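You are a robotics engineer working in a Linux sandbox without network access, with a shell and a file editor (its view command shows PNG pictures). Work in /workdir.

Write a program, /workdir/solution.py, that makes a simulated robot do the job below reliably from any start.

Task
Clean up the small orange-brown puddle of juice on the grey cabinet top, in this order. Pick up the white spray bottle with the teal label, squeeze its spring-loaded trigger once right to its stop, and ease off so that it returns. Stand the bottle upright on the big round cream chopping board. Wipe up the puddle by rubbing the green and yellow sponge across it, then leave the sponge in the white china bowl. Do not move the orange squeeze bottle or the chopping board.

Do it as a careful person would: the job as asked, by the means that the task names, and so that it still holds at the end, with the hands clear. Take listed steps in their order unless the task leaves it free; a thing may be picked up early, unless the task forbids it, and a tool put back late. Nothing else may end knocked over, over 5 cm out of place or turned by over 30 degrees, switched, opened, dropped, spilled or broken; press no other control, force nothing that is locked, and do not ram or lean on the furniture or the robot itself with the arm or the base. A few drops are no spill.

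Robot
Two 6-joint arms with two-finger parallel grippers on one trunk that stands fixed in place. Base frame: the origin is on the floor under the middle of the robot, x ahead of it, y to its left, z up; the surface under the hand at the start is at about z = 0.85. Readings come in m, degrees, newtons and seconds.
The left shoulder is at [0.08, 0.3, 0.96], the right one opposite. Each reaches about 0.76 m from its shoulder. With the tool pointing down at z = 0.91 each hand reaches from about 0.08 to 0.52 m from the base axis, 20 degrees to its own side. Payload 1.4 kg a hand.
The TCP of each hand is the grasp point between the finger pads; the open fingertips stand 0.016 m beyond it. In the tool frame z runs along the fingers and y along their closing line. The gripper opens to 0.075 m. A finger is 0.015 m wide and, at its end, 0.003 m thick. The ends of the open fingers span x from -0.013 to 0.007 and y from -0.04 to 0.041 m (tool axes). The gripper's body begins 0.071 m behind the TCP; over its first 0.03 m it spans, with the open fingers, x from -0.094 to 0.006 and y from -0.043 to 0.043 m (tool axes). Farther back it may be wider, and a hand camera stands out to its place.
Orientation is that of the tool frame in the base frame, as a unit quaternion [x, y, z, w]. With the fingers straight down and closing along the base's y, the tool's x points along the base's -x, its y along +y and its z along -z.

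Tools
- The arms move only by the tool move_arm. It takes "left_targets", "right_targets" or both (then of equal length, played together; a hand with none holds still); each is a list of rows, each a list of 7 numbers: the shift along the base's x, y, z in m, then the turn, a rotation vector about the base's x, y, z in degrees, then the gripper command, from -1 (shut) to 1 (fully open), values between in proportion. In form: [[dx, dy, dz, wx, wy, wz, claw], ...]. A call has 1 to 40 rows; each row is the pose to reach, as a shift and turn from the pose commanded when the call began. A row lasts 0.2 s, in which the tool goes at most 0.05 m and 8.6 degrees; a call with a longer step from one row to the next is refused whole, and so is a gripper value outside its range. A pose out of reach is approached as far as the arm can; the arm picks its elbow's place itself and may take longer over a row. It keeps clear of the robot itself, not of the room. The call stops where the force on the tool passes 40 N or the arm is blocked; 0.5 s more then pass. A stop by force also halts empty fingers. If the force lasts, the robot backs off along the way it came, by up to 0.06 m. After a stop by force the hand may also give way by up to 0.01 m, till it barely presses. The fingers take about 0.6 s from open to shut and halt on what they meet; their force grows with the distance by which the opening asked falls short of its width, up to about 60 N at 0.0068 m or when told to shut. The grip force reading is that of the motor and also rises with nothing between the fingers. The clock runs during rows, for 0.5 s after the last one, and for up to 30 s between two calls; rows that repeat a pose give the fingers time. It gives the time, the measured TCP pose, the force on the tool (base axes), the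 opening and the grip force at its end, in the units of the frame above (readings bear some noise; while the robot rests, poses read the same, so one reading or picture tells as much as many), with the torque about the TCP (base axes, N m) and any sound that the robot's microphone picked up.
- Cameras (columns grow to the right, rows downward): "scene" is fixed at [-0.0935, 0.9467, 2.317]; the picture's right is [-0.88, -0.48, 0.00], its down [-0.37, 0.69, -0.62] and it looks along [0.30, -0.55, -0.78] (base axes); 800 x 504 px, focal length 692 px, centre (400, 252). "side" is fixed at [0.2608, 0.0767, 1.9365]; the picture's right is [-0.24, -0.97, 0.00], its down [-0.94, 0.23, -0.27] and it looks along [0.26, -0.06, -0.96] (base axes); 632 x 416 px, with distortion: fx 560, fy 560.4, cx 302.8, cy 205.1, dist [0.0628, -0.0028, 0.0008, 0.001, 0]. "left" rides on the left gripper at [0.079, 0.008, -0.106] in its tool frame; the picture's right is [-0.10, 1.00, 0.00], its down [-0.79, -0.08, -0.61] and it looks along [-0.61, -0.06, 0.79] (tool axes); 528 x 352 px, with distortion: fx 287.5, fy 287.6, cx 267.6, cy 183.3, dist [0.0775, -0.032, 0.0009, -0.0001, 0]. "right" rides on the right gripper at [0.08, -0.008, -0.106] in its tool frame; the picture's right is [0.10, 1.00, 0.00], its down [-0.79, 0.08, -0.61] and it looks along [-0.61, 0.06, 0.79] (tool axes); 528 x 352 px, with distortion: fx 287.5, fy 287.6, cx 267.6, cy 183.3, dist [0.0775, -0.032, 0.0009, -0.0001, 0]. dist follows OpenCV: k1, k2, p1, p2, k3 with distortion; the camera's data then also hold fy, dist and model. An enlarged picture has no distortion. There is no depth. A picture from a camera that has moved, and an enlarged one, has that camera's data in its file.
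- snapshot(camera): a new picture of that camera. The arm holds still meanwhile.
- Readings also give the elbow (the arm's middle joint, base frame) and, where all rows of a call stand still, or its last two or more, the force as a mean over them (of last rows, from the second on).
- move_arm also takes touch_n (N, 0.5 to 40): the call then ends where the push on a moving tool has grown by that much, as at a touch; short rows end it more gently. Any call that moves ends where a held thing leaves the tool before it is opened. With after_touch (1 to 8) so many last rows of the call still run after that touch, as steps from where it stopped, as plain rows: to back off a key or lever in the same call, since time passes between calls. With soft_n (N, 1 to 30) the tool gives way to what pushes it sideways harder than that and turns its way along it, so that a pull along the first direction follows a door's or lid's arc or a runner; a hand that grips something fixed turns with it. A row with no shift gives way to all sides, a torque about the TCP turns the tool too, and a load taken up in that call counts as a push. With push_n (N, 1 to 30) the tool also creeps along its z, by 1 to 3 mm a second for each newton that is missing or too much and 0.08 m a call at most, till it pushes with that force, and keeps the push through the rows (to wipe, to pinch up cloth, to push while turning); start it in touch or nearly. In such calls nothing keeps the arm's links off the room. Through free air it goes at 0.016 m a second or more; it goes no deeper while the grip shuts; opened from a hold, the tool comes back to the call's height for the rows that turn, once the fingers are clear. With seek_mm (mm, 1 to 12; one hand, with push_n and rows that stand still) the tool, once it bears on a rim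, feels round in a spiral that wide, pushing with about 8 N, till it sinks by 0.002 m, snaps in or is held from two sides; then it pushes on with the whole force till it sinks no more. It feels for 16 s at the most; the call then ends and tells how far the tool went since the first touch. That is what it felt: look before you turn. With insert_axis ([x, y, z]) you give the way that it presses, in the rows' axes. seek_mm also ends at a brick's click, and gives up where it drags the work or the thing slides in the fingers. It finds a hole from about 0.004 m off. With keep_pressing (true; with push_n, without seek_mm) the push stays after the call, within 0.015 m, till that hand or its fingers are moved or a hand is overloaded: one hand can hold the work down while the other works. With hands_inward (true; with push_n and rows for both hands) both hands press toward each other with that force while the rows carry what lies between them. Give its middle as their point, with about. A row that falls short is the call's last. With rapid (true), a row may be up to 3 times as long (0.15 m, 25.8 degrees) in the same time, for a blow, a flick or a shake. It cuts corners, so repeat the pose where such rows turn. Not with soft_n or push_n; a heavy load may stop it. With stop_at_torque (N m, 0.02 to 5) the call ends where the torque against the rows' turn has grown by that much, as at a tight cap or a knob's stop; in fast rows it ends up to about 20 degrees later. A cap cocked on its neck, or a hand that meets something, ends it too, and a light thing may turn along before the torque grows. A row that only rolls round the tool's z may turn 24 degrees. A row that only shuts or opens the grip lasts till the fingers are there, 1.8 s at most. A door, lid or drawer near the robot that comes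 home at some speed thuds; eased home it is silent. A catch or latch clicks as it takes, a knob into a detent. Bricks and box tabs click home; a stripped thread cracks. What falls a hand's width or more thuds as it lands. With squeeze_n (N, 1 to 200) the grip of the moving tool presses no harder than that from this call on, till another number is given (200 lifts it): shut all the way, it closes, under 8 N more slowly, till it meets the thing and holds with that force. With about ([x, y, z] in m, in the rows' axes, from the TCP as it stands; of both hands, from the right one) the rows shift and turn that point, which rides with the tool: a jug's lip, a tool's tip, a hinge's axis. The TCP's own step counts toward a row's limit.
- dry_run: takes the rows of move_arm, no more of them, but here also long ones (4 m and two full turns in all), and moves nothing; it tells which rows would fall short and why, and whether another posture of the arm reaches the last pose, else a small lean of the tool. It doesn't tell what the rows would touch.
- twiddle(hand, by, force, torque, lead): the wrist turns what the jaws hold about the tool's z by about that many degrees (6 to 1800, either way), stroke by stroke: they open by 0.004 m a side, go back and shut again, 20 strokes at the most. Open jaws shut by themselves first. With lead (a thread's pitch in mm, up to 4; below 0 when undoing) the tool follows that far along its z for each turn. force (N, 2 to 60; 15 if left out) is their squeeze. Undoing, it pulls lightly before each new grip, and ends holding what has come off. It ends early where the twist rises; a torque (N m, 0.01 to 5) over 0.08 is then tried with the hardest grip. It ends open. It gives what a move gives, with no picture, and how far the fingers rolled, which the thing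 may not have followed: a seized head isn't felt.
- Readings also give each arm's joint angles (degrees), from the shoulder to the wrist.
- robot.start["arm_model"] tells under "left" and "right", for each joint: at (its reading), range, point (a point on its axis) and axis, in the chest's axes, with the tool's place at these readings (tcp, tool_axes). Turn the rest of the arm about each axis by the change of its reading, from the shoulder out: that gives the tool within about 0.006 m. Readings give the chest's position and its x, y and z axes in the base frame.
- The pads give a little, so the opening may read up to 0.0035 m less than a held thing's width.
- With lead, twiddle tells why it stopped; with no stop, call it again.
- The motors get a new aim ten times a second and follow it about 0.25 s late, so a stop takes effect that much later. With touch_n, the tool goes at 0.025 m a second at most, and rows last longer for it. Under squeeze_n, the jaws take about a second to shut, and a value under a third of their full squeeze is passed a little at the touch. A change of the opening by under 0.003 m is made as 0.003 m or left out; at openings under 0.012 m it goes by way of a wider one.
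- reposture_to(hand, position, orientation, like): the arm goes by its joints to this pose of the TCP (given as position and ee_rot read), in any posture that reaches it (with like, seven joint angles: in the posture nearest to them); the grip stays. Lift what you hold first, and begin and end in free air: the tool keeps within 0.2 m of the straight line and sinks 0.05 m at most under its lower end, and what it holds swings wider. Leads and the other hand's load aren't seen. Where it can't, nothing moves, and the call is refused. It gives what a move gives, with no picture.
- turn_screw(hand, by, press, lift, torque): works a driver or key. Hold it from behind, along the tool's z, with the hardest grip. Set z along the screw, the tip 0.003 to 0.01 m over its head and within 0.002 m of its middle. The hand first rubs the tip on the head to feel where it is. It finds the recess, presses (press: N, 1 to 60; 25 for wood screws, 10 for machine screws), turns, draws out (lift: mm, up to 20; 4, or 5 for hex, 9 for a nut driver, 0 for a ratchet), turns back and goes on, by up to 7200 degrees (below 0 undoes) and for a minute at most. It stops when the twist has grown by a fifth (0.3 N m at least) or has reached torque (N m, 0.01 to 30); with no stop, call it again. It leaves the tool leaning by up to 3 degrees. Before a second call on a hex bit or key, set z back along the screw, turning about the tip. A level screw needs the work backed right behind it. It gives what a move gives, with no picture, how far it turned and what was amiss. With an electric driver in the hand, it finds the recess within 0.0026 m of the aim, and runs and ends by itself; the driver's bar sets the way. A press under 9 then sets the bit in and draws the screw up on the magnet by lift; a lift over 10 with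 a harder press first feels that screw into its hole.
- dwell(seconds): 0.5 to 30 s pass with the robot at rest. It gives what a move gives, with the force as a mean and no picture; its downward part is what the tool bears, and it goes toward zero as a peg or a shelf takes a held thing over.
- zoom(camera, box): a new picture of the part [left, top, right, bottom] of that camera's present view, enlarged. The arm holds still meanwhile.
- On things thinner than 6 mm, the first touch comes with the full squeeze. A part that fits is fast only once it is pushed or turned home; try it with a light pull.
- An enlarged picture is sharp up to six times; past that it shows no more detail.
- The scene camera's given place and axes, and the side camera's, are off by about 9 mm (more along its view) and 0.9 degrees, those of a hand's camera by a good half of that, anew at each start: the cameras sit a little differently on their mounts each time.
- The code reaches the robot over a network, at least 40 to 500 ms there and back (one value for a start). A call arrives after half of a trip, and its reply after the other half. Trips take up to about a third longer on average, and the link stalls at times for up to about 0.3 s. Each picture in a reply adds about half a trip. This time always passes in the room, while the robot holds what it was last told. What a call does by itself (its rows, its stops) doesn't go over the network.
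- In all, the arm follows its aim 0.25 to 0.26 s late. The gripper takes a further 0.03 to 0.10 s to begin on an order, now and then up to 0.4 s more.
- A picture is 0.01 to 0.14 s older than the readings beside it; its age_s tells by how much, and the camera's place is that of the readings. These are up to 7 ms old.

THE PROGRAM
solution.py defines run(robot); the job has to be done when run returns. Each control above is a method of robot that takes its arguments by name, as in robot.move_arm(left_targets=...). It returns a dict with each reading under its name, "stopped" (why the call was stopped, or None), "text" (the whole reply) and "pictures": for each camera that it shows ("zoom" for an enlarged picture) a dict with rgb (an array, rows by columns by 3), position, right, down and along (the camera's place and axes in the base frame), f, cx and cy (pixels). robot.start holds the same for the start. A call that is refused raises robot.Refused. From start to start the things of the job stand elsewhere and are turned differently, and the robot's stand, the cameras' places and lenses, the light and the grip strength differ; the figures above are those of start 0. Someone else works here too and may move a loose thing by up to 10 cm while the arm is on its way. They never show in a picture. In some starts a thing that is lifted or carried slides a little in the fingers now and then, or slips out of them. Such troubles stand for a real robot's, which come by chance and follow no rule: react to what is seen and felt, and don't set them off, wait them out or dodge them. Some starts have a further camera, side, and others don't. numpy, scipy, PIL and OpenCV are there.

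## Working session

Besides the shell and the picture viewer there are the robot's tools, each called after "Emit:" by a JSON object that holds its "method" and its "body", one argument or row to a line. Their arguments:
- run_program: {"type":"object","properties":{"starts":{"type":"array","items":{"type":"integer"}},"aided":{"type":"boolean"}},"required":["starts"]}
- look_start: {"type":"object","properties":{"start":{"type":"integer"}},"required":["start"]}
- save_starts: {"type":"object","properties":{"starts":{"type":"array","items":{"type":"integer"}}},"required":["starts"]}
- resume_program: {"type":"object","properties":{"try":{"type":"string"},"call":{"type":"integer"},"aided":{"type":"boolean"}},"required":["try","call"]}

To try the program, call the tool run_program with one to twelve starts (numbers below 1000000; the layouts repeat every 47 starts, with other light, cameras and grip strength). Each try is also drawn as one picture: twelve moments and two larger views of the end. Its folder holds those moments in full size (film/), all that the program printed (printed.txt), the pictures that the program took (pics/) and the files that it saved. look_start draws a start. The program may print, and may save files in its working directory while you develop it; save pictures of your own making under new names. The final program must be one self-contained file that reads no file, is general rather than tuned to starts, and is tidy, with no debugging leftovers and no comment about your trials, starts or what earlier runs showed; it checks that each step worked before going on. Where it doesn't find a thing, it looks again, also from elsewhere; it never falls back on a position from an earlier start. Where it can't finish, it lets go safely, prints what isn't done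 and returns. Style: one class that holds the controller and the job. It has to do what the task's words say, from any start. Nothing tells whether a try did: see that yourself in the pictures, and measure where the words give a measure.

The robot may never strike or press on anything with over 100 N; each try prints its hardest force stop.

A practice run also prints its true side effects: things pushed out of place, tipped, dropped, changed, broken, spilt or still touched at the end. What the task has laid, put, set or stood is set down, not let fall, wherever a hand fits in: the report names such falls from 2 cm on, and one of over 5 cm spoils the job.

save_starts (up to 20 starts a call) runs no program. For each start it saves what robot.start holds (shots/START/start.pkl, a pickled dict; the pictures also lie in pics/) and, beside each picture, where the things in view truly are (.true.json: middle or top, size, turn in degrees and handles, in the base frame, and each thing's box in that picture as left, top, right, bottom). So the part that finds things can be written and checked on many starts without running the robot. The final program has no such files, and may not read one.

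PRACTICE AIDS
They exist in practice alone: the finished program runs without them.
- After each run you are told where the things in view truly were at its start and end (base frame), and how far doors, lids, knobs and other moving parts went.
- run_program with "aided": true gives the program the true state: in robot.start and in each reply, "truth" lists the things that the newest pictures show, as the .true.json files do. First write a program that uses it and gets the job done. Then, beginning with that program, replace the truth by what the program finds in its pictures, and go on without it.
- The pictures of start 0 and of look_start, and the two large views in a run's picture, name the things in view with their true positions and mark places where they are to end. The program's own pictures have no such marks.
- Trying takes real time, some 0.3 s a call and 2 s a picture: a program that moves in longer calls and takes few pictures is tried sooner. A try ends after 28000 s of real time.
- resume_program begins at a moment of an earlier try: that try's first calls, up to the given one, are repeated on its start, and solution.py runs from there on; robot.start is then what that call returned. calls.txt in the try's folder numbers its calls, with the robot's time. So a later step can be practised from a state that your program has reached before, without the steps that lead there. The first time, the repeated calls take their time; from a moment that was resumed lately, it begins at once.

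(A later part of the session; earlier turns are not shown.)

```bash
cd /workdir && cat src/a_head.py && cat build.py ed.py
```

```text
"""Squeeze a spray bottle, stand it on a board, wipe up a puddle and put the sponge in a bowl.

Lengths are in metres, angles in degrees and forces in newtons. A pose is a 4 x 4 matrix; most
helpers also take stacks of them. The fixed cameras give the layout, and every grasp is then
guided by the camera on that hand.
"""
import re
from itertools import chain, product

import cv2
import numpy as np
from numpy.linalg import inv, norm
from scipy.ndimage import map_coordinates
from scipy.spatial import ConvexHull
from scipy.spatial.transform import Rotation

X, Y, Z = range(3)
HANDS = ("left", "right")
OTHER = {"left": "right", "right": "left"}
TOP = 0.85                                  # height of the cabinet top
AREA = ((0.37, 0.90), (-0.50, 0.50))        # the part of it in front of the robot
OPEN = 0.075                                # widest opening of a gripper
BOARD_RADIUS, BOARD_HEIGHT = 0.178, 0.016
BOWL_RADIUS, BOWL_HEIGHT = 0.079, 0.056


# ---------------------------------------------------------------- poses

def shift(x=0.0, y=0.0, z=0.0):
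    offset = np.stack(np.broadcast_arrays(x, y, z), axis=-1)
    pose = np.tile(np.eye(4), offset.shape[:-1] + (1, 1))
    pose[..., :3, 3] = offset
    return pose


def turn(axis, degrees):
    angle, a, b = np.radians(degrees), (axis + 1) % 3, (axis + 2) % 3
    pose = np.tile(np.eye(4), np.shape(angle) + (1, 1))
    pose[..., a, a] = pose[..., b, b] = np.cos(angle)
    pose[..., b, a], pose[..., a, b] = np.sin(angle), -np.sin(angle)
    return pose


def pose_from(position, rotation):
    pose = shift(*np.transpose(position))
    pose[..., :3, :3] = rotation.as_matrix()
    return pose


def pointing(heading, pitch, lean=0.0):
    """Tool orientation that faces `heading`, dips by `pitch` and leans sideways by `lean`."""
    return turn(Z, heading) @ turn(X, lean) @ turn(Y, 90.0 + pitch)


def place_of(pose):
    return pose[..., :3, 3]


def rotation_of(pose):
    return Rotation.from_matrix(pose[..., :3, :3])


def heading_of(pose):
    return np.degrees(np.arctan2(pose[..., 1, 0], pose[..., 0, 0]))


def tilt_of(pose):
    return np.degrees(np.arccos(np.clip(pose[..., 2, 2], -1, 1)))


def carry(pose, points):
    """Points given in the frame of `pose`, expressed in the outer frame."""
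    origin = place_of(pose) if np.ndim(points) == 1 else place_of(pose)[..., None, :]
    return points @ np.swapaxes(pose[..., :3, :3], -1, -2) + origin


def apart(a, b):
    """Distance and angle between poses."""
    cosine = ((a[..., :3, :3] * b[..., :3, :3]).sum(axis=(-1, -2)) - 1) / 2
    return norm(place_of(a) - place_of(b), axis=-1), np.degrees(np.arccos(np.clip(cosine, -1, 1)))


def between(a, b, step, angle_step):
    """Poses on the straight way from a to b, without a."""
    distance, angle = apart(a, b)
    count = int(max(1, np.ceil(distance / step), np.ceil(angle / angle_step)))
    share = np.arange(1, count + 1)[:, None] / count
    swing = (rotation_of(b) * rotation_of(a).inv()).as_rotvec()
    return pose_from(place_of(a) + share * (place_of(b) - place_of(a)),
                     Rotation.from_rotvec(share * swing) * rotation_of(a))


def combinations(*ranges):
    """One flat array for each range; together they list every combination of values."""
    return [grid.ravel() for grid in np.meshgrid(*ranges, indexing="ij")]


def cheapest(cost, count=None):
    """Indices of the lowest finite costs, in rising order."""
    return np.argsort(cost)[:np.isfinite(cost).sum()][:count]


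def ramp(value, low, high):
    return np.clip((value - low) / (high - low), 0, 1)


import sys
s=''.join(open(f'src/{n}.py').read() for n in ('a_head','b_arm','c_vision','d_job'))
if 'final' not in sys.argv:
    s+='\nNOSIDE=%s\n'%('noside' in sys.argv)+open('src/z_debug.py').read()
    for a in sys.argv[1:]:
        if a.endswith('.py'): s+=open(a).read()
open('solution.py','w').write(s); compile(s,'solution.py','exec'); print(len(s.split('\n')),'lines')
def edit(f,*pairs):
    s=open(f'src/{f}.py').read()
    for a,b in zip(pairs[::2],pairs[1::2]):
        if isinstance(a,tuple):
            i=s.index(a[0]); j=s.index(a[1],i+1); s=s[:i]+b+s[j:]
        else:
            assert s.count(a)==1,(s.count(a),a); s=s.replace(a,b)
    open(f'src/{f}.py','w').write(s)
```

```bash
cd /workdir && sed -n 1,450p src/d_job.py
```

```text
# ---------------------------------------------------------------- controller and job

SURE, CERTAIN = 0.45, 0.6                   # scores from which a thing counts as seen, and as clearly seen
CLOSE_UP = {BOTTLE: 0.4, SPONGE: 0.7}       # and as seen by the hand that reaches for it
PARKED = {"left": np.array([-5.0, -50, 135, 33, 0, 0]), "right": np.array([18.0, -50, 135, 33, 0, 0])}
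TRUNK = block((-1, -1, 0), (0.115, 1, 1.0))
STILL_ROWS = 2                              # length of a call in which the tool stays where it is
BACK = np.array([0.0, 0.0, -1.0])           # the way a tool withdraws, in its own frame
CAMERA = np.array([0.085, 0.0, -0.118])     # middle of a hand's camera, in the tool frame
HEAD = shift(0.002, 0, 0.254)               # where the spray bottle is held
TRIGGER = shift(0.013, 0, 0.212)            # middle between its trigger and the back of its collar
PINCH_WIDTH = (0.038, 0.054)                # across the collar and the trigger at its stop
CARRY_HEIGHT = 0.055                        # of the bottle's foot above the top
BOTTLE_WEIGHT = 6.4
DRAG = 0.005                                # how far the rubbing sponge trails, for each newton on it
HOLD_WIDTH = {BOTTLE: (0.019, 0.029), SPONGE: (0.022, 0.064)}

SQUEEZE = "squeeze the trigger"
EASE_OFF = "see the trigger return"
STAND = "stand the bottle on the board"
WIPE = "wipe up the puddle"
LEAVE = "leave the sponge in the bowl"


class Cleaner:
    """Drives both arms, keeps track of the things and does the job step by step."""

    def __init__(self, robot):
        self.robot, self.now = robot, robot.start
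        self.random = np.random.default_rng(0)
        self.command = {hand: self.tool(hand) for hand in HANDS}        # pose the robot was told
        self.aim = {hand: self.joints(hand) for hand in HANDS}          # posture that is meant by it
        self.bias = {hand: np.zeros(6) for hand in HANDS}               # added to it against a lasting error
        self.lead = {hand: np.zeros(6) for hand in HANDS}               # added to it against friction
        self.load = dict.fromkeys(HANDS, 0.0)                           # downward force on each hand
        self.opening = dict.fromkeys(HANDS, OPEN)
        self.mount = {hand: shift() for hand in HANDS}                  # error of each hand camera
        self.offset = {camera: np.zeros(3) for camera in ("scene", "side")
                       if camera in robot.start["pictures"]}            # error of each fixed camera
        self.grey = {}                                                  # colour in which each sees the top
        self.things, self.puddle = {}, None                             # poses by name, and wet points
        self.held = {}                                                  # hand: (name, pose in the tool)
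        self.hang = 0.0                                                 # of the held bottle's collar below the TCP
        self.trigger = TRIGGER                                          # where the next pinch is aimed
        self.right_edge = place_of(self.tool("right"))[Y] - 0.055       # bounds of what is known to be free
        self.far_edge = 0.7
        self.to_do = [SQUEEZE, EASE_OFF, STAND, WIPE, LEAVE]

    # ------------------------------------------------------------ readings

    def tool(self, hand, reading=None):
        reading = reading or self.now
        return pose_from(reading[hand + "_position"], Rotation.from_quat(reading[hand + "_ee_rot"]))

    def joints(self, hand):
        return joints_for(hand, self.tool(hand))

    def aimed(self, hand):
        return tool_pose(hand, self.aim[hand])

    def width(self, hand):
        return self.now[hand + "_grip_width"]

    def holds(self, hand):
        """Whether the hand still has its load; a lost one is forgotten."""
        if hand in self.held and self.width(hand) < 0.012:
            print(f"The {self.held.pop(hand)[0]} slipped out of the {hand} hand.")
            self.load[hand], self.bias[hand] = 0.0, np.zeros(6)
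        return hand in self.held

    # ------------------------------------------------------------ moving

    def send(self, hand, poses, **options):
        """Command tool poses, one for each row; false if the call was cut short or the load was lost."""
        start, had_load, resting = self.command[hand], hand in self.held, self.tool(OTHER[hand])
        rows = np.column_stack([place_of(poses) - place_of(start),
                                (rotation_of(poses) * rotation_of(start).inv()).as_rotvec(degrees=True),
                                np.full(len(poses), 2 * self.opening[hand] / OPEN - 1)])
        self.now = self.robot.move_arm(**{hand + "_targets": rows.tolist()}, **options)
        stopped, short = self.now["stopped"], re.search(r"out of reach.*?row (\d+)", self.now["text"])
        self.command[hand] = poses[int(short[1]) - 1 if short else -1]
        if stopped:
            self.command = {hand: self.tool(hand), OTHER[hand]: resting}
        if stopped or (short and len(poses) > STILL_ROWS):
            self.aim[hand] = self.joints(hand)
        return self.holds(hand) == had_load and not stopped and not short

    def follow(self, hand, path, load=None, during=(0, 1)):
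        """Play postures with sag and friction fed forward; false if the move was cut short.

        The force that the hand bears changes to `load` during the given share of the way.
        """
        path = within_limits(np.array(path), 1)
        share = np.arange(1, len(path) + 1) / len(path)
        loads = np.interp(share, during, (self.load[hand], self.load[hand] if load is None else load))
        leads = []
        for step in np.diff(np.vstack([self.joints(hand), path]), axis=0):
            self.lead[hand] = np.clip(self.lead[hand] + 2.5 * step, -FRICTION, FRICTION)
            leads.append(self.lead[hand])
        told = within_limits(path + sag(hand, path, loads) + self.bias[hand] + leads, 4)
        poses = [self.command[hand]]
        for pose in tool_pose(hand, told):
            poses.extend(between(poses[-1], pose, 0.048, 8.3))
        self.load[hand], self.aim[hand] = loads[-1], path[-1]
        if all(self.send(hand, np.array(poses[first:first + 40])) for first in range(1, len(poses), 40)):
            return True
        if self.now["stopped"] and self.load[hand] > 0:
            # The command is left where the tool was at the stop, and the load has pulled it down since.
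            passed = tool_pose(hand, path)
            self.command[hand] = passed[norm((place_of(passed) - place_of(self.tool(hand)))[:, :2], axis=1).argmin()]
        return False

    def stay(self, hand, load=None):
        return self.follow(hand, [self.aim[hand]] * STILL_ROWS, load)

    def grip(self, hand, opening, **options):
        """Move only the fingers."""
        self.opening[hand] = opening
        self.send(hand, np.array([self.command[hand]] * STILL_ROWS), **options)

    def trim(self, hand):
        """Let the next commands make up for a part of the present error."""
        self.bias[hand] = np.clip(self.bias[hand] + 0.5 * (self.aim[hand] - self.joints(hand)), -2.5, 2.5)

    def settle(self, hand, tolerance):
        """Trim the command until the tool is read where it is meant to be."""
        for _ in range(3):
            if apart(self.tool(hand), self.aimed(hand))[0] < tolerance:
                break
            self.trim(hand)
            if not self.stay(hand):
                return False
        return True

    def resync(self, hand):
        """Take the command of a free hand anew from its readings, if a stop has put the two apart."""
        if hand not in self.held and np.any(np.greater(apart(self.tool(hand), self.aimed(hand)), (0.008, 2.0))):
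            self.command[hand] = tool_pose(hand, self.joints(hand) + self.lead[hand])
            self.bias[hand] = np.zeros(6)
            return self.stay(hand)
        return True

    def line(self, hand, goal, step=0.012):
        return self.follow(hand, joints_for(hand, between(self.aimed(hand), goal, step, 300 * step)))

    def body(self, hand, joints):
        """Spheres that cover an arm and its load."""
        if hand in self.held:
            return arm_spheres(hand, joints, self.width(hand), spheres_of(*self.held[hand]))
        return arm_spheres(hand, joints)

    def standing(self, ignore=()):
        """Spheres that cover the things which no hand holds."""
        ignore = [*ignore, *(name for name, _ in self.held.values())]
        return np.vstack([np.zeros((0, 4))] + [spheres_of(name, pose) for name, pose in self.things.items()
                                               if name not in ignore])

    def clearance(self, hand, joints, ignore=()):
        """Gap between the arm, in each posture, and all that it should not touch."""
        gaps = np.zeros(np.shape(joints)[:-1])
        walls = [block((0.22, -2, 0), (2, self.right_edge - 0.03, 1.4)), block((0.5, 0.47, 0), (2, 2, 1.4)),
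                 block((self.far_edge + 0.03, -2, 0), (2, 2, 2)), block((0.45, -2, 1.42), (2, 2, 2))]
        if BOARD in self.things and BOARD not in ignore:
            walls.append((self.things[BOARD], (BOARD_RADIUS, BOARD_RADIUS, BOARD_HEIGHT), BOARD_RADIUS))
        others = self.standing(ignore)
        if OTHER[hand] not in ignore:
            others = np.vstack([others, np.column_stack(self.body(OTHER[hand], self.aim[OTHER[hand]]))])
        for first in range(0, gaps.size, 200):
            centres, radii = self.body(hand, np.reshape(joints, (-1, 6))[first:first + 200])
            gap = np.min([solid_distance(wall, centres) for wall in walls], axis=0)
            gap[:, FROM_WRIST] = np.minimum(gap, solid_distance(TRUNK, centres))[:, FROM_WRIST]
            gap = (np.minimum(gap, centres[..., Z] - TOP + 0.04 * ("top" in ignore)) - radii).min(axis=-1)
            near = others[np.all((others[:, :3] > centres.min(axis=(0, 1)) - 0.14)
                                 & (others[:, :3] < centres.max(axis=(0, 1)) + 0.14), axis=1)]
            if len(near):
                gap = np.minimum(gap, sphere_gap((centres, radii), (near[:, :3], near[:, 3])))
            gaps.flat[first:first + 200] = gap
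        return gaps

    def crowding(self, hand, joints, ignore=()):
        """Cost of coming close to things; the last axis of postures is one move."""
        gap = self.clearance(hand, joints, ignore).min(axis=-1)
        return np.where(gap < 0.002, np.inf, 8 * ramp(gap, 0.04, 0.0) ** 3)

    def route(self, hand, goal):
        """Corners of a short way in joint space that keeps well clear, or None."""
        start = self.aim[hand]
        needed = min(0.008, self.clearance(hand, np.array([start, goal])).min() - 0.003)

        def rate(corners, count):
            share = np.linspace(0, 1, count, endpoint=False)[:, None]
            joints = (corners[:, :-1, None] + share * np.diff(corners, axis=1)[:, :, None]).reshape(len(corners), -1, 6)
            steps = np.repeat(norm(np.diff(corners, axis=1), axis=-1) / count, count, axis=1)
            gap = self.clearance(hand, joints)
            cost = steps * (1 + 30 * ramp(gap, 0.045, 0.0) ** 2 + 1e4 * np.maximum(needed - gap, 0))
            if hand in self.held:
                cost += steps * 10 * (1 - self.support(place_of(tool_pose(hand, joints))))
            return cost.sum(axis=1), gap.min(axis=1), steps.sum(axis=1)

        best = np.linspace(start, goal, 4)
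        for rounds, spread in enumerate((12, 30, 8, 40, 15, 6, 50, 20, 8, None)):
            cost, gap, length = np.ravel(rate(best[None], 25))
            if gap >= needed and (cost <= 1.3 * length or rounds >= 3):
                return best
            if spread is None:
                return None
            trials = np.repeat(best[None], 80, axis=0)
            trials[1:, 1:3] += spread * self.random.normal(size=(79, 1, 6))
            trials[1:, 1:3] += spread * self.random.normal(size=(79, 2, 6)) / 2
            trials[:, 1:3] = np.clip(trials[:, 1:3], LOWEST + 3, HIGHEST - 3)
            best = trials[rate(trials, 12)[0].argmin()]

    def travel(self, hand, goal):
        """Go to a posture through free air."""
        if np.abs(goal - self.aim[hand]).max() < 0.1:
            return True
        corners = self.route(hand, goal)
        if corners is None:
            self.step_clear(hand)
            corners = self.route(hand, goal)
        if corners is None:
            return False
        dense = np.vstack([np.linspace(a, b, 40) for a, b in zip(corners, corners[1:])])
        poses = tool_pose(hand, dense)
        distance, angle = apart(poses[1:], poses[:-1])
        pace = 0.35 + 0.65 * ramp(self.clearance(hand, dense[1:]), 0.02, 0.07)
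        rows = np.max([distance / 0.035, angle / 7, np.abs(np.diff(dense, axis=0)).max(axis=1) / 8], axis=0) / pace
        clock = np.r_[0, np.cumsum(rows)]
        times = np.linspace(0, clock[-1], int(clock[-1]) + 2)[1:]
        path = np.column_stack([np.interp(times, clock, joint) for joint in dense.T])
        return self.follow(hand, path) and self.resync(hand)

    def step_clear(self, hand):
        """Make the short straight move that frees the hand best."""
        here = self.aimed(hand)
        way, distance, rise, lean = combinations(range(0, 360, 30), (0, 0.03, 0.06), (0, 0.03, 0.06), (0, -15))
        share = np.linspace(0.2, 1, 5)[:, None]
        lever = turn(Z, self.aim[hand][0])
        moves = (shift(*place_of(here)) @ turn(Z, way) @ shift(share * distance, 0, share * rise) @ turn(Z, -way)
                 @ lever @ turn(Y, share * lean) @ inv(lever) @ shift(*-place_of(here)) @ here)
        joints = joints_for(hand, moves)
        gain = np.minimum(self.clearance(hand, joints, ("top", BOARD)), 0.05).mean(axis=0) + 0.1 * rise
        gain -= 0.01 * distance + 1e-5 * np.abs(lean) + (slack(joints).min(axis=0) < 0)
        return self.line(hand, moves[-1, gain.argmax()])

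    def park(self, hand):
        return self.travel(hand, PARKED[hand])

    # ------------------------------------------------------------ looking

    def fixed_view(self, camera, picture):
        view = make_view(picture, shift(*self.offset[camera]))
        view["grey"] = self.grey.get(camera, view["grey"])
        self.grey[camera] = top_colour(view)
        return dict(view, grey=self.grey[camera], arms=HANDS)

    def zoom(self, camera, low, high):
        """Enlarged view of a box in the room from a fixed camera."""
        whole = make_view(self.robot.start["pictures"][camera], shift(*self.offset[camera]))
        pixels = project(whole, np.array(list(product(*zip(low, high)))))
        size = np.array(whole["rgb"].shape[1::-1])
        corner = np.clip(pixels.min(axis=0), 0, size - 60)
        box = np.r_[corner, np.clip(pixels.max(axis=0), corner + 60, size)].astype(int)
        return self.fixed_view(camera, self.robot.zoom(camera=camera, box=box.tolist())["pictures"]["zoom"])

    def overview(self, camera):
        return self.zoom(camera, (0.40, -0.44, TOP), (0.80, 0.36, TOP + 0.2))

    def hand_view(self, hand):
        tool = self.tool(hand)
        view = make_view(self.robot.snapshot(camera=hand)["pictures"][hand], tool @ self.mount[hand] @ inv(tool))
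        view["covers"] = [carry(tool, finger(side, self.width(hand), 0.08, 0.001)) for side in (-1, 1)]
        view["grey"] = view["grey"] * colour_cast(view, hidden_map(view, 0.0) > 0)
        view["covers"].append(carry(tool, slab([(0.007, -0.069), (-0.06, -0.069), (0.007, -0.085)], 0.058)))
        return view

    def screened(self, view, *names):
        """The view, told of the arms and of the other things that may hide the named ones."""
        arms = [np.column_stack(self.body(hand, self.joints(hand))) for hand in view["arms"]]
        return dict(view, screens=np.vstack([self.standing(names)] + arms) + (0, 0, 0, 0.005))

    def calibrate(self, hand):
        """Find from the open fingers how the hand's camera sits on its mount."""
        views = (make_view(self.robot.snapshot(camera=hand)["pictures"][hand], inv(self.tool(hand))),
                 make_view(self.robot.start["pictures"][hand], inv(self.tool(hand, self.robot.start))))
        score, error = max(map(finger_shift, views), key=lambda match: match[0])
        if score < 0.3:
            raise RuntimeError(f"the {hand} camera does not show its fingers")
        self.mount[hand] = shift(*-error)

    def note(self, name, pose):
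        self.things[name] = pose
        radius = {BOARD: 0.11, BOWL: BOWL_RADIUS, SAUCE: 0.027, SPONGE: 0.031, BOTTLE: 0.029}[name]
        self.right_edge = min(self.right_edge, pose[Y, 3] - radius)
        self.far_edge = max(self.far_edge, pose[X, 3] + radius)

    def level_at(self, place):
        """Height of the surface under a point."""
        on_board = norm((place - place_of(self.things[BOARD]))[..., :2], axis=-1) < BOARD_RADIUS
        return TOP + BOARD_HEIGHT * on_board

    def spot(self, view, name):
        """Best (score, pose) of a thing in a view: where it was, or else anywhere."""
        view, shape, found = self.screened(view, name), SHAPES[name], [(0.0, None)]
        rises = name != BOARD and BOARD in self.things
        if name in self.things:
            near = carry(self.things[name], shape["anchor"])
            found.append(search(view, shape, self.level_at(near) if rises else TOP, near))
        if found[-1][0] < SURE + 0.1:
            found.append(search(view, shape, TOP))
            if rises and found[-1][0] > SURE and self.level_at(place_of(found[-1][1])) > TOP:
                found[-1] = search(view, shape, TOP + BOARD_HEIGHT, place_of(found[-1][1]))
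        score, pose = max(found, key=lambda match: match[0])
        if name == SPONGE and score > 0:        # a part of it looks like the whole, turned another way
            score *= ramp(hidden_share(view, place_of(pose), 0.06), 0.4, 0.12)
        return score, pose

    def look(self, *names):
        """Update the named things from the fixed cameras; gives those that were not seen."""
        best = dict.fromkeys(names, SURE)
        for camera in self.offset:
            doubtful = [name for name in names if best[name] < CERTAIN]
            view = self.overview(camera) if doubtful else None
            for name in doubtful:
                score, pose = self.spot(view, name)
                if score > best[name]:
                    best[name] = score
                    self.note(name, pose)
        return [name for name in names if best[name] == SURE]

    def lookouts(self):
        """Views of the top from the cameras of the free hands, from one place after another."""
        for hand, heading in product(("right", "left"), (25, 0, 50)):
            side = 1 if hand == "left" else -1
            goal = joints_for(hand, shift(0.36, side * 0.2, 1.1) @ pointing(-side * heading, 80))
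            if hand not in self.held and self.travel(hand, goal):
                view = self.hand_view(hand)
                self.park(hand)
                yield dict(view, grey=top_colour(view), arms=[OTHER[hand]])

    def find(self, *names):
        """Update the named things, looking again and from elsewhere if need be."""
        missing = self.look(*names)
        if missing:
            for hand in HANDS:
                if hand not in self.held:
                    self.park(hand)
            missing = self.look(*missing)
        for view in self.lookouts() if missing else ():
            for name in list(missing):
                score, pose = self.spot(view, name)
                if score > CERTAIN:
                    self.note(name, pose)
                    missing.remove(name)
            if not missing:
                break
        if missing:
            raise RuntimeError("not found: " + ", ".join(missing))

    def locate_puddle(self):
        views = [self.overview(camera) for camera in self.offset]
        for source in (views, self.lookouts()):
            found = [find_puddle(self.screened(view), self.things[BOARD]) for view in source]
            score, points = max(found, key=lambda match: match[0], default=(0.0, None))
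            if score > 0.35:
                self.puddle = points
                return
        raise RuntimeError("the puddle was not found")

    def realign(self, error):
        """Shift all that the fixed cameras tell by the error that a hand has found."""
        error = error * (1, 1, 0)
        self.offset = {camera: offset + error for camera, offset in self.offset.items()}
        self.things = {name: shift(*error) @ pose for name, pose in self.things.items()}
        self.far_edge, self.right_edge = self.far_edge + error[X], self.right_edge + error[Y]
        if self.puddle is not None:
            self.puddle = self.puddle + error

    def survey(self, views):
        """Take in the layout from one view of each fixed camera, and make the cameras agree."""
        gaps = []
        for name in SHAPES:
            found = [match for match in (self.spot(view, name) for view in views) if match[0] > SURE]
            if len(found) == 2 and apart(found[0][1], found[1][1])[0] < 0.08:
                gaps.append((place_of(found[1][1]) - place_of(found[0][1])) * (1, 1, 0))
                self.things[name] = shift(*0.6 * gaps[-1]) @ found[0][1]
            elif found:
                self.things[name] = max(found, key=lambda match: match[0])[1]
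        if gaps:
            self.offset["scene"] += 0.6 * np.median(gaps, axis=0)
            self.offset["side"] -= 0.4 * np.median(gaps, axis=0)

    def prepare(self):
        self.survey([self.fixed_view(camera, self.robot.start["pictures"][camera]) for camera in self.offset])
        for hand in HANDS:
            self.step_clear(hand)
            if not self.park(hand) and not self.park(hand):
                raise RuntimeError(f"the {hand} arm cannot be drawn back")
            self.calibrate(hand)
        self.things = {}
        self.survey([self.overview(camera) for camera in self.offset])

    # ------------------------------------------------------------ guided reaching

    def sight_of(self, hand, name, expected, reach):
        """Pose of a thing as the hand's camera sees it, or None."""
        score, pose = track(self.hand_view(hand), SHAPES[name], expected, reach)
        return pose if score > CLOSE_UP[name] else None

    def close_in(self, hand, name, expected, grasp, away, stages):
        """Steer the tool to the pose `grasp` on a thing, stopping at (distance, tolerance) to look.

        Gives the thing's pose, as the mean of the looks at the last stop, or None if it is not where it was expected.
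        """
        anchor = SHAPES[name]["anchor"]
        seen = self.sight_of(hand, name, expected, 0.05)
        if seen is None:
            return None
        for distance, tolerance in stages:
            offset = grasp @ shift(*distance * away)
            for count in range(1, 5):
                goal = seen @ offset
                if slack(joints_for(hand, goal)) < 2:
                    goal[:3, :3] = (expected @ offset)[:3, :3]
                if slack(joints_for(hand, goal)) < -3 or not self.line(hand, goal, 0.008):
                    return None
                self.settle(hand, 0.8 * tolerance)
                expected = shift(*carry(seen, anchor) - carry(expected, anchor)) @ expected
                seen = self.sight_of(hand, name, expected, 0.015)
                if seen is None or norm(carry(seen, anchor) - carry(expected, anchor)) > 0.025:
                    return None
                seen = shift(*(1 - 1 / count) * (carry(expected, anchor) - carry(seen, anchor))) @ seen
                if apart(self.tool(hand), seen @ offset)[0] < tolerance:
                    break
        return seen if apart(self.tool(hand), seen @ grasp)[0] < 0.007 else None

    def reach_for(self, hand, name, grasp, away, standoff, stages):
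        """Bring the open fingers round a standing thing; gives its pose as the hand sees it, or None."""
        planned = self.things[name]
        ready = joints_for(hand, planned @ grasp @ shift(*standoff * away))
        if not self.travel(hand, ready):
            return None
        hidden = self.look(name)
        if apart(planned, self.things[name])[0] > 0.02:
            return None
        seen = self.close_in(hand, name, planned, grasp, away, stages)
        if seen is None:
            self.line(hand, tool_pose(hand, ready))
        elif not hidden:
            self.realign(carry(seen, SHAPES[name]["anchor"]) - carry(planned, SHAPES[name]["anchor"]))
```

```bash
cd /workdir && sed -n 451,890p src/d_job.py
```

```text
        return seen

    def take_hold(self, hand, name, in_tool, squeeze):
        self.grip(hand, 0.0, squeeze_n=squeeze)
        if HOLD_WIDTH[name][0] < self.width(hand) < HOLD_WIDTH[name][1]:
            self.held[hand] = name, in_tool
        return hand in self.held

    def release(self, hand, away, distance):
        """Open gently and withdraw along a direction of the tool."""
        if hand in self.held:
            name, in_tool = self.held.pop(hand)
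            pose = self.tool(hand) @ in_tool
            self.things[name] = levelled(SHAPES[name], pose, self.level_at(place_of(pose)))
            self.grip(hand, min(OPEN, self.width(hand) + 0.014))
        self.grip(hand, OPEN)
        self.load[hand] = 0.0
        self.line(hand, self.aimed(hand) @ shift(*distance * away))
        self.bias[hand] = np.zeros(6)

    def lower(self, hand):
        """Set the load down on the surface under it, let that take the weight and leave it."""
        name, in_tool = self.held[hand]
        pose = self.aimed(hand) @ in_tool
        drop = pose[Z, 3] - levelled(SHAPES[name], pose, self.level_at(place_of(pose)))[Z, 3]
        drops = np.minimum(np.linspace(0, 2, 17)[1:], 1) * drop
        self.bias[hand] = np.zeros(6)
        self.follow(hand, joints_for(hand, shift(z=-drops) @ self.aimed(hand)), 0.0, (0.5, 1))
        self.release(hand, BACK, 0.1)

    # ------------------------------------------------------------ the spray bottle

    def locate_bottle(self):
        """Find all things, then the bottle's heading from a close look."""
        self.find(*SHAPES)
        collar, found = carry(self.things[BOTTLE], SHAPES[BOTTLE]["anchor"]), []
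        for camera in self.offset:
            view = self.screened(self.zoom(camera, collar - 0.09, collar + 0.07), BOTTLE)
            found.append(search(view, SHAPES[BOTTLE], self.level_at(collar), collar))
            if found[-1][0] > 0.65:
                break
        score, pose = max(found, key=lambda match: match[0])
        if score > SURE:
            self.note(BOTTLE, pose)

    def head_grasps(self, hand, bottle):
        """Best (cost, grasp, hold) on the head, from behind or in front. Shutting turns it from grasp to hold."""
        end, skew, pitch, short = combinations((0, 180), range(-45, 46, 5), (-20, -14, -8, -4, 0, 4, 8, 12, 16, 22),
                                               (0.0, 0.01, 0.02))
        spots = HEAD @ turn(Z, end) @ shift(-short)
        grasps = spots @ pointing(skew, pitch)
        tools = bottle @ grasps
        joints = joints_for(hand, np.stack([tools @ shift(z=-0.12), tools @ shift(z=-0.06), tools,
                                            shift(z=CARRY_HEIGHT) @ tools], axis=1))
        cost = strain(joints).max(axis=1) + strain(joints[:, -1] + sag(hand, joints[:, -1], BOTTLE_WEIGHT))
        cost += (skew / np.where(end, 18, 22)) ** 2 + ((pitch - 10) / 18) ** 2 + short / 0.006
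        reach = 0.705 - 0.0035 * pitch
        cost += 2 * ramp(norm((place_of(self.things[BOARD]) - BASES[hand])[:2]) - reach, 0.04, 0.11) ** 2
        usable = np.isfinite(cost)
        cost[usable] += self.crowding(hand, joints[usable], (BOTTLE, OTHER[hand]))
        best = cost.argmin()
        return cost[best], grasps[best], spots[best] @ pointing(0, pitch[best])

    def pick_bottle(self, hands):
        """One try at lifting the bottle by its head; gives the hand that has it, or None."""
        self.locate_bottle()
        plans = {hand: self.head_grasps(hand, self.things[BOTTLE]) for hand in HANDS}
        hand = min(HANDS, key=lambda each: plans[each][0] + 20 * (each not in hands))
        cost, grasp, hold = plans[hand]
        if not np.isfinite(cost):
            raise RuntimeError("the spray bottle is out of reach")
        self.park(OTHER[hand])
        seen = self.reach_for(hand, BOTTLE, grasp, BACK, 0.12, [(0.075, 0.007), (0.0, 0.004)])
        if seen is None:
            return None
        self.hang = self.collar_depth(hand, seen)
        if not self.take_hold(hand, BOTTLE, inv(hold), 200):
            self.release(hand, BACK, 0.1)
            return None
        rise = TOP + CARRY_HEIGHT - self.things[BOTTLE][Z, 3]
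        self.held[hand] = BOTTLE, inv(self.aimed(hand)) @ levelled(
            SHAPES[BOTTLE], self.aimed(hand) @ inv(hold), self.things[BOTTLE][Z, 3])
        rises = np.r_[np.linspace(0.002, 0.01, 6), np.linspace(0.015, rise, 6)]
        self.follow(hand, joints_for(hand, shift(z=rises) @ self.aimed(hand)), BOTTLE_WEIGHT, (0, 0.5))
        return hand

    def bottle_spots(self, hand, xs, ys, headings, height):
        """Poses of the held bottle, upright at these places, with the arm's postures and their cost."""
        in_tool = self.held[hand][1]
        facing = 0 if in_tool[Z, X] > 0 else 180
        poses = shift(xs, ys, height) @ turn(Z, headings + facing)
        joints = joints_for(hand, poses @ inv(in_tool))
        cost = strain(joints)
        usable = np.isfinite(cost)
        cost[usable] += strain(joints[usable] + sag(hand, joints[usable], BOTTLE_WEIGHT))
        distance, angle = apart(poses, self.aimed(hand) @ in_tool)
        return poses, joints, cost / 2 + distance + angle / 200

    def carry_bottle(self, hand, pose):
        """Carry the bottle straight to a pose; None if there is no free way, else whether it got there."""
        tools = between(self.aimed(hand), pose @ inv(self.held[hand][1]), 0.012, 3.6)
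        tools[:, Z, 3] = np.maximum(tools[:, Z, 3], tools[-1, Z, 3])
        path = joints_for(hand, tools)
        if slack(path).min() < -2 or self.clearance(hand, path, ("top", BOARD)).min() < min(
                0.015, self.clearance(hand, self.aim[hand], ("top", BOARD)) - 0.003):
            return None
        if len(path) > 1:
            self.trim(hand)
            return self.follow(hand, path)
        return True

    def collar_depth(self, hand, seen):
        """How far below the TCP the bottle's collar is."""
        return self.tool(hand)[Z, 3] - carry(seen, SHAPES[BOTTLE]["anchor"])[Z]

    def check_hold(self, hand):
        """See whether the bottle has slid down in the fingers, and allow for it."""
        in_tool = self.held[hand][1]
        seen = self.sight_of(hand, BOTTLE, self.tool(hand) @ in_tool, 0.03)
        slid = 0.0 if seen is None else min(self.collar_depth(hand, seen) - self.hang, 0.02)
        if slid > 0.004:
            self.held[hand], self.hang = (BOTTLE, in_tool @ shift(z=-slid)), self.hang + slid

    def stations(self, hand):
        """Poses for the held bottle, best first, each with the other hand's pinch on its trigger."""
        other, side = OTHER[hand], 1 if hand == "right" else -1
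        xs, ys, headings = combinations(np.arange(0.44, 0.70, 0.02), np.arange(-0.2, 0.21, 0.025),
                                        side * np.arange(20, 81, 6))
        poses, joints, cost = self.bottle_spots(hand, xs, ys, headings, TOP + CARRY_HEIGHT)
        facing = 0 if self.held[hand][1][Z, X] > 0 else 180
        pinch = self.trigger @ pointing(facing - side * 90, -15) @ shift(z=-0.005)
        pinching = joints_for(other, (poses @ pinch)[:, None] @ shift(z=[0, -0.05, -0.1]))
        cost += strain(pinching).max(axis=1) + 2 * (1 - self.footing(place_of(poses)))
        order = cheapest(cost, 400)
        cost[order] += self.crowding(hand, joints[order, None], ("top", BOARD, other))
        cost[order] += self.crowding(other, pinching[order], (hand,))
        return [(poses[index], pinch) for index in order[cheapest(cost[order])]]

    def support(self, places):
        """How surely the top is under points, judged by the things that stand on it: from 0 to 1."""
        known = [place_of(self.things[name])[:2] for name in (SPONGE, SAUCE, BOWL)]
        known += [place_of(self.things[BOARD])[:2] + circle(0.1, 12), self.puddle[:, :2]]
        sides = ConvexHull(np.vstack(known)).equations
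        return ramp((places[..., :2] @ sides[:, :2].T + sides[:, 2]).max(axis=-1), 0.04, 0.0)

    def footing(self, places):
        """How surely there is flat, dry support under points: from 0 to 1."""
        board = place_of(self.things[BOARD])
        from_rim = np.abs(norm((places - board)[:, :2], axis=1) - BOARD_RADIUS)
        from_puddle = norm((places - self.puddle.mean(axis=0))[:, :2], axis=1)
        return self.support(places) * ramp(from_rim, 0.03, 0.07) * ramp(from_puddle, 0.04, 0.09)

    def squeeze_trigger(self, hand):
        """One try at pinching the trigger to its stop with the free hand and letting it return."""
        other = OTHER[hand]
        self.check_hold(hand)
        for station, pinch in self.stations(hand):
            arrived = self.carry_bottle(hand, station)
            if arrived is not None:
                break
        else:
            raise RuntimeError("there is no room to squeeze the trigger")
        ready = station @ pinch @ shift(*0.1 * BACK)
        if not arrived or not self.travel(other, joints_for(other, ready)) or not self.holds(hand):
            return
        seen = self.close_in(other, BOTTLE, station, pinch, BACK, [(0.04, 0.004), (0.0, 0.003)])
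        if seen is not None and self.holds(hand) and self.pinch(other):
            self.to_do.remove(SQUEEZE)
        self.line(other, self.aimed(other) @ shift(*apart(self.aimed(other), ready)[0] * BACK))
        if SQUEEZE not in self.to_do and self.trigger_is_back(other, seen):
            self.to_do.remove(EASE_OFF)

    def pinch(self, hand):
        """Close the fingers until the trigger bears on its stop, then ease off; whether it got there."""
        clicked = False
        for opening in (0.044, 0.040, 0.036):
            self.grip(hand, opening, squeeze_n=200)
            clicked |= "click" in self.now["text"]
            width = self.width(hand)
            if width - opening > (0.003 if clicked else 0.006):
                break
        self.grip(hand, OPEN)
        if clicked or PINCH_WIDTH[0] < width < PINCH_WIDTH[1]:
            return True
        # Jaws that shut too far have passed under the trigger; jaws that stay wide have met the head.
        self.trigger = shift(z=0.003 * np.sign(PINCH_WIDTH[1] - width)) @ self.trigger
        return False

    def trigger_is_back(self, hand, expected):
        view = self.hand_view(hand)
        _, pose = track(view, SHAPES[BOTTLE], expected, 0.03)
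        blade = np.linspace((0.0395, 0, 0.207), (0.0405, 0, 0.218), 10)
        return pose is not None and sample(colour_map(view, "teal"), project(view, carry(pose, blade))).mean() > 0.3

    def set_down(self, hand, poses, joints, cost):
        """Stand the bottle under the cheapest of these poses that it can be carried to; None if there is none."""
        order = cheapest(cost, 300)
        leaving = joints_for(hand, tool_pose(hand, joints[order])[:, None] @ shift(z=[0, -0.05, -0.1]))
        cost = cost[order] + self.crowding(hand, leaving, ("top", BOARD)) + strain(leaving).max(axis=1) / 4
        for pose in poses[order[cheapest(cost)]]:
            board = self.things[BOARD]
            arrived = self.carry_bottle(hand, pose)
            if arrived is None:
                continue
            self.look(BOARD)
            if not arrived or apart(board, self.things[BOARD])[0] > 0.02:
                return False
            self.lower(hand)
            return True
        return None

    def stand_on_board(self, hand):
        """One try at standing the bottle on the board, or else where the other hand can take it."""
        self.check_hold(hand)
        board, other = place_of(self.things[BOARD]), OTHER[hand]
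        dx, dy, headings = combinations(np.arange(-0.1, 0.101, 0.01), np.arange(-0.1, 0.101, 0.01), range(-80, 81, 8))
        spots = self.bottle_spots(hand, board[X] + dx, board[Y] + dy, headings, TOP + CARRY_HEIGHT)
        off_centre = np.where(np.hypot(dx, dy) > 0.101, np.inf, (np.hypot(dx, dy) / 0.05) ** 2)
        if self.set_down(hand, *spots[:2], spots[2] + off_centre) is not None:
            return HANDS
        xs, ys, headings = combinations(np.arange(0.46, 0.74, 0.02), np.arange(-0.16, 0.24, 0.02), range(-60, 61, 10))
        poses, joints, cost = self.bottle_spots(hand, xs, ys, headings, TOP + CARRY_HEIGHT)
        taking = joints_for(other, tool_pose(hand, joints))
        cost += 2 * strain(taking + sag(other, taking, BOTTLE_WEIGHT))
        cost += np.where(self.footing(place_of(poses)) < 0.95, np.inf, 0)
        if self.set_down(hand, poses, joints, cost) is None:
            raise RuntimeError("the board is out of reach")
        return [other]

    def bottle_is_on_board(self):
        self.find(BOARD, BOTTLE)
        gap = place_of(self.things[BOTTLE]) - place_of(self.things[BOARD])
        return norm(gap[:2]) < BOARD_RADIUS - 0.055 and tilt_of(self.things[BOTTLE]) < 10

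    def do_bottle(self):
        hand, takers = None, HANDS
        for _ in range(14):
            if hand is None:
                hand = self.pick_bottle(takers)
            elif SQUEEZE in self.to_do:
                self.squeeze_trigger(hand)
            else:
                self.park(OTHER[hand])
                if self.holds(hand):
                    takers = self.stand_on_board(hand)
            if hand is not None and not self.holds(hand):
                if self.opening[hand] < OPEN:
                    self.release(hand, BACK, 0.1)
                self.look(BOTTLE)
                for each in (OTHER[hand], hand):
                    self.park(each)
                hand = None
                if SQUEEZE not in self.to_do and self.bottle_is_on_board():
                    self.to_do.remove(STAND)
                    return
        raise RuntimeError("the spray bottle could not be handled")

    # ------------------------------------------------------------ the sponge

    def sponge_grasps(self, hand):
        """Best (cost, grasp, way out) across the sponge's width."""
        end, skew, pitch, lean, along, steep = combinations(
            (0, 180), (-8, 0, 8), range(38, 111, 6), range(-24, 25, 6), (-0.012, 0.0, 0.012), (0.3, 1.0))
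        grasps = turn(Z, end) @ shift(along, 0, 0.008) @ pointing(skew, pitch, lean)
        away = carry(turn(Y, steep * (90 - pitch)), BACK)
        tools = self.things[SPONGE] @ grasps
        joints = joints_for(hand, np.stack([tools @ shift(*(gap * away).T) for gap in (0, 0.035, 0.07)], axis=1))
        cost = strain(joints).max(axis=1) + (skew / 7) ** 2 + (lean / 12) ** 2 + ((pitch - 48) / 35) ** 2
        cost += (along / 0.02) ** 2 + steep / 2
        order = cheapest(cost, 2500)
        if not len(order):
            return np.inf, None, None
        outward = (self.puddle.mean(axis=0) - BASES[hand]) * (1, 1, 0)
        beyond = shift(*self.puddle.mean(axis=0) + 0.045 * outward / norm(outward) + (0, 0, 0.015))
        wiping = joints_for(hand, beyond @ turn(Z, np.arange(0, 360, 20))[:, None] @ grasps[order])
        cost[order] += np.minimum(strain(wiping).min(axis=0), 5)
        cost[order] += self.crowding(hand, joints[order], (SPONGE, "top", OTHER[hand]))
        best = order[cost[order].argmin()]
        return cost[best], grasps[best], away[best]

    def pick_sponge(self, hand):
        """One try at lifting the sponge."""
        self.find(SPONGE)
        self.look(SAUCE, BOWL)
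        cost, grasp, away = self.sponge_grasps(hand)
        if not np.isfinite(cost):
            raise RuntimeError("the sponge is out of reach")
        seen = self.reach_for(hand, SPONGE, grasp, away, 0.07, [(0.045, 0.003), (0.0, 0.004)])
        if seen is None:
            return
        resting = levelled(SHAPES[SPONGE], seen, self.level_at(place_of(seen)))
        if self.take_hold(hand, SPONGE, inv(self.aimed(hand)) @ resting, 14):
            self.line(hand, self.aimed(hand) @ shift(*0.035 * away), 0.008)
        else:
            self.release(hand, away, 0.07)

    def strokes(self, hand, middle, force):
        """Postures that rub the sponge to and fro over a point and round it, clear of all else."""
        in_tool, board = self.held[hand][1], place_of(self.things[BOARD])
        radius = norm(self.puddle - self.puddle.mean(axis=0), axis=1).max()
        options = []
        for heading, scale, tip in product(range(0, 360, 15), (1.0, 0.7), (0, 10, 20)):
            frame = shift(*middle[:2], TOP + 0.014) @ turn(Z, heading)
            lane, swing = scale * max(0.008, radius - 0.02), scale * (radius + DRAG * force)
            corners = frame @ shift(lane * np.array([0, 0, 1, 1, 0, -1, -1, 0, 0]), swing * (-1) ** np.arange(9))
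            poses = np.concatenate([corners[:1]] + [between(a, b, 0.012, 5) for a, b in zip(corners, corners[1:])])
            rim = norm((carry(poses, SHAPES[SPONGE]["parts"][0][1]) - board)[..., :2], axis=-1).min(axis=1)
            outward = (place_of(poses) - board) * (1, 1, 0)
            outward *= (np.maximum(BOARD_RADIUS + 0.004 - rim, 0) / norm(outward, axis=1))[:, None]
            joints = joints_for(hand, shift(*outward.T) @ poses @ inv(in_tool) @ turn(Y, -tip))
            cost = strain(joints).max() + np.abs(joints[0] - self.aim[hand]).max() / 150 + 4 * (1 - scale) + tip / 4
            if np.isfinite(cost):
                options.append((cost + self.crowding(hand, joints[::3], ("top", BOARD)), joints))
        cost, joints = min(options, key=lambda option: option[0], default=(np.inf, None))
        if not np.isfinite(cost):
            raise RuntimeError("the puddle is out of reach")
        return joints

    def wipe(self, hand, points, force):
        """Rub the sponge across the points and lift it; false if that was cut short."""
        path = self.strokes(hand, points.mean(axis=0), force)
        start = tool_pose(hand, path[0])
        done = (self.travel(hand, joints_for(hand, shift(z=0.035) @ start))
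                and self.line(hand, start, 0.007) and self.stay(hand, load=-force) and self.follow(hand, path))
        self.stay(hand, load=0.0)
        return self.line(hand, shift(z=0.04) @ self.aimed(hand)) and done

    def move_aside(self, hand):
        """Take the sponge out of the scene camera's view of the puddle, but not off the top."""
        dx, dy, dz = combinations(np.arange(-0.16, 0.17, 0.04), np.arange(-0.16, 0.17, 0.04), (0.0, 0.04))
        tools = shift(dx, dy, dz) @ self.aimed(hand)
        joints = joints_for(hand, tools)
        ray = np.linspace(self.puddle.mean(axis=0), self.robot.start["pictures"]["scene"]["position"], 40)
        blocking = ramp(sphere_gap(self.body(hand, joints), (ray, np.zeros(len(ray)))), 0.08, 0.02)
        cost = strain(joints) + self.crowding(hand, joints[:, None], ("top",)) + 6 * blocking + np.hypot(dx, dy)
        cost += 5 * dz - self.footing(place_of(tools)) - 10 * self.support(place_of(tools))
        for best in cheapest(cost, 1):
            self.travel(hand, joints[best])

    def juice_left(self):
        """Points in and round the puddle that are still wet; the whole puddle if its place cannot be seen."""
        middle = self.puddle.mean(axis=0)
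        grid = surface_grid(*(middle[:2, None] + (-0.055, 0.056)), 0.002)
        near = norm(grid - middle, axis=-1) < 0.055
        near &= norm(grid - place_of(self.things[BOARD]), axis=-1) > BOARD_RADIUS + 0.025
        wet, unseen = np.zeros_like(near), near.copy()
        for view in chain((self.zoom(camera, middle - 0.12, middle + 0.12) for camera in self.offset), self.lookouts()):
            juice, seen = juice_on_top(self.screened(view), grid)
            seen = unseen & (cv2.erode(seen.astype(np.uint8), np.ones((7, 7), np.uint8)) > 0)
            wet |= seen & (cv2.blur(juice, (3, 3)) > 0.15)
            unseen &= ~seen
            if unseen.sum() < 0.07 * near.sum():
                return grid[wet] if wet.sum() > 4 else np.zeros((0, 3))
        return self.puddle

    def put_in_bowl(self, hand):
        """One try at setting the sponge down in the bowl."""
        self.look(SAUCE, BOWL)
        bowl, in_tool = self.things[BOWL], self.held[hand][1]
        heading, tip, lean, dx, dy = combinations(range(0, 360, 10), range(-60, 61, 10), (-30, -15, 0, 15, 30),
                                                  (-0.012, 0.0), (0.0, 0.012))
        tilted = turn(Z, heading) @ turn(X, lean) @ turn(Y, tip)
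        height = 0.034 + 0.02 * np.sin(np.radians(tilt_of(tilted)))
        tools = shift(*place_of(bowl)) @ shift(dx, dy, height) @ tilted @ inv(in_tool)
        joints = joints_for(hand, np.stack([shift(z=rise) @ tools for rise in (0, 0.03, 0.065)], axis=1))
        cost = strain(joints).max(axis=1) + (tip / 30) ** 2 + (lean / 20) ** 2 + np.hypot(dx, dy) / 0.03
        order = cheapest(cost, 2500)
        rim = spheres_of(BOWL, bowl)
        gap = sphere_gap(arm_spheres(hand, joints[order, 0]), (rim[:, :3], rim[:, 3]))
        cost[order] += self.crowding(hand, joints[order], (BOWL, "top")) + 8 * ramp(gap, 0.016, -0.01) ** 2
        cost[order] += 3 * ramp(carry(tools[order], CAMERA)[:, Z], TOP + 0.04, TOP + 0.015)
        if not np.isfinite(cost[order]).any():
            raise RuntimeError("the bowl is out of reach")
        best = order[cost[order].argmin()]
        if not self.travel(hand, joints[best, -1]) or not self.settle(hand, 0.004):
            return
        self.look(BOWL)
        if apart(bowl, self.things[BOWL])[0] < 0.015 and self.line(hand, tools[best], 0.007):
            self.release(hand, self.aimed(hand)[Z, :3], 0.065)

    def sponge_is_in_bowl(self):
        self.look(BOWL)
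        middle = place_of(self.things[BOWL]) + (0, 0, 0.045)
        for camera in self.offset:
            view = self.zoom(camera, middle - 0.12, middle + 0.12)
            if sample(colour_map(view, "sponge"), project(view, disc(middle, 0.038))).mean() > 0.3:
                return True
        return False

    def do_sponge(self):
        hand = min(HANDS, key=lambda each: norm(place_of(self.things[BOWL]) - BASES[each]))
        wet, rounds = None, 0
        for _ in range(12):
            if not self.holds(hand):
                self.pick_sponge(hand)
            elif WIPE in self.to_do and rounds < 5:
                if self.wipe(hand, self.puddle if wet is None else wet, 4.0 + rounds):
                    self.move_aside(hand)
                    wet, rounds = self.juice_left(), rounds + 1
                    if not len(wet):
                        self.to_do.remove(WIPE)
            else:
                self.put_in_bowl(hand)
            if not self.holds(hand):
                if self.opening[hand] < OPEN:
                    self.release(hand, self.aimed(hand)[Z, :3], 0.04)
                self.park(hand)
                if rounds and self.sponge_is_in_bowl():
                    self.to_do.remove(LEAVE)
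                    return
        raise RuntimeError("the sponge could not be handled")

    # ------------------------------------------------------------ the whole job

    def let_go(self):
        """Set down what is still held and draw both arms back."""
        for hand in HANDS:
            if self.holds(hand):
                self.lower(hand)
        for hand in HANDS:
            self.park(hand)

    def work(self):
        try:
            self.prepare()
            self.find(*SHAPES)
            self.locate_puddle()
            self.do_bottle()
            self.do_sponge()
        except Exception as trouble:
            print("Stopping:", trouble)
        self.let_go()
        print("Not done: " + "; ".join(self.to_do) + "." if self.to_do else "The job is done.")


def run(robot):
    Cleaner(robot).work()
```

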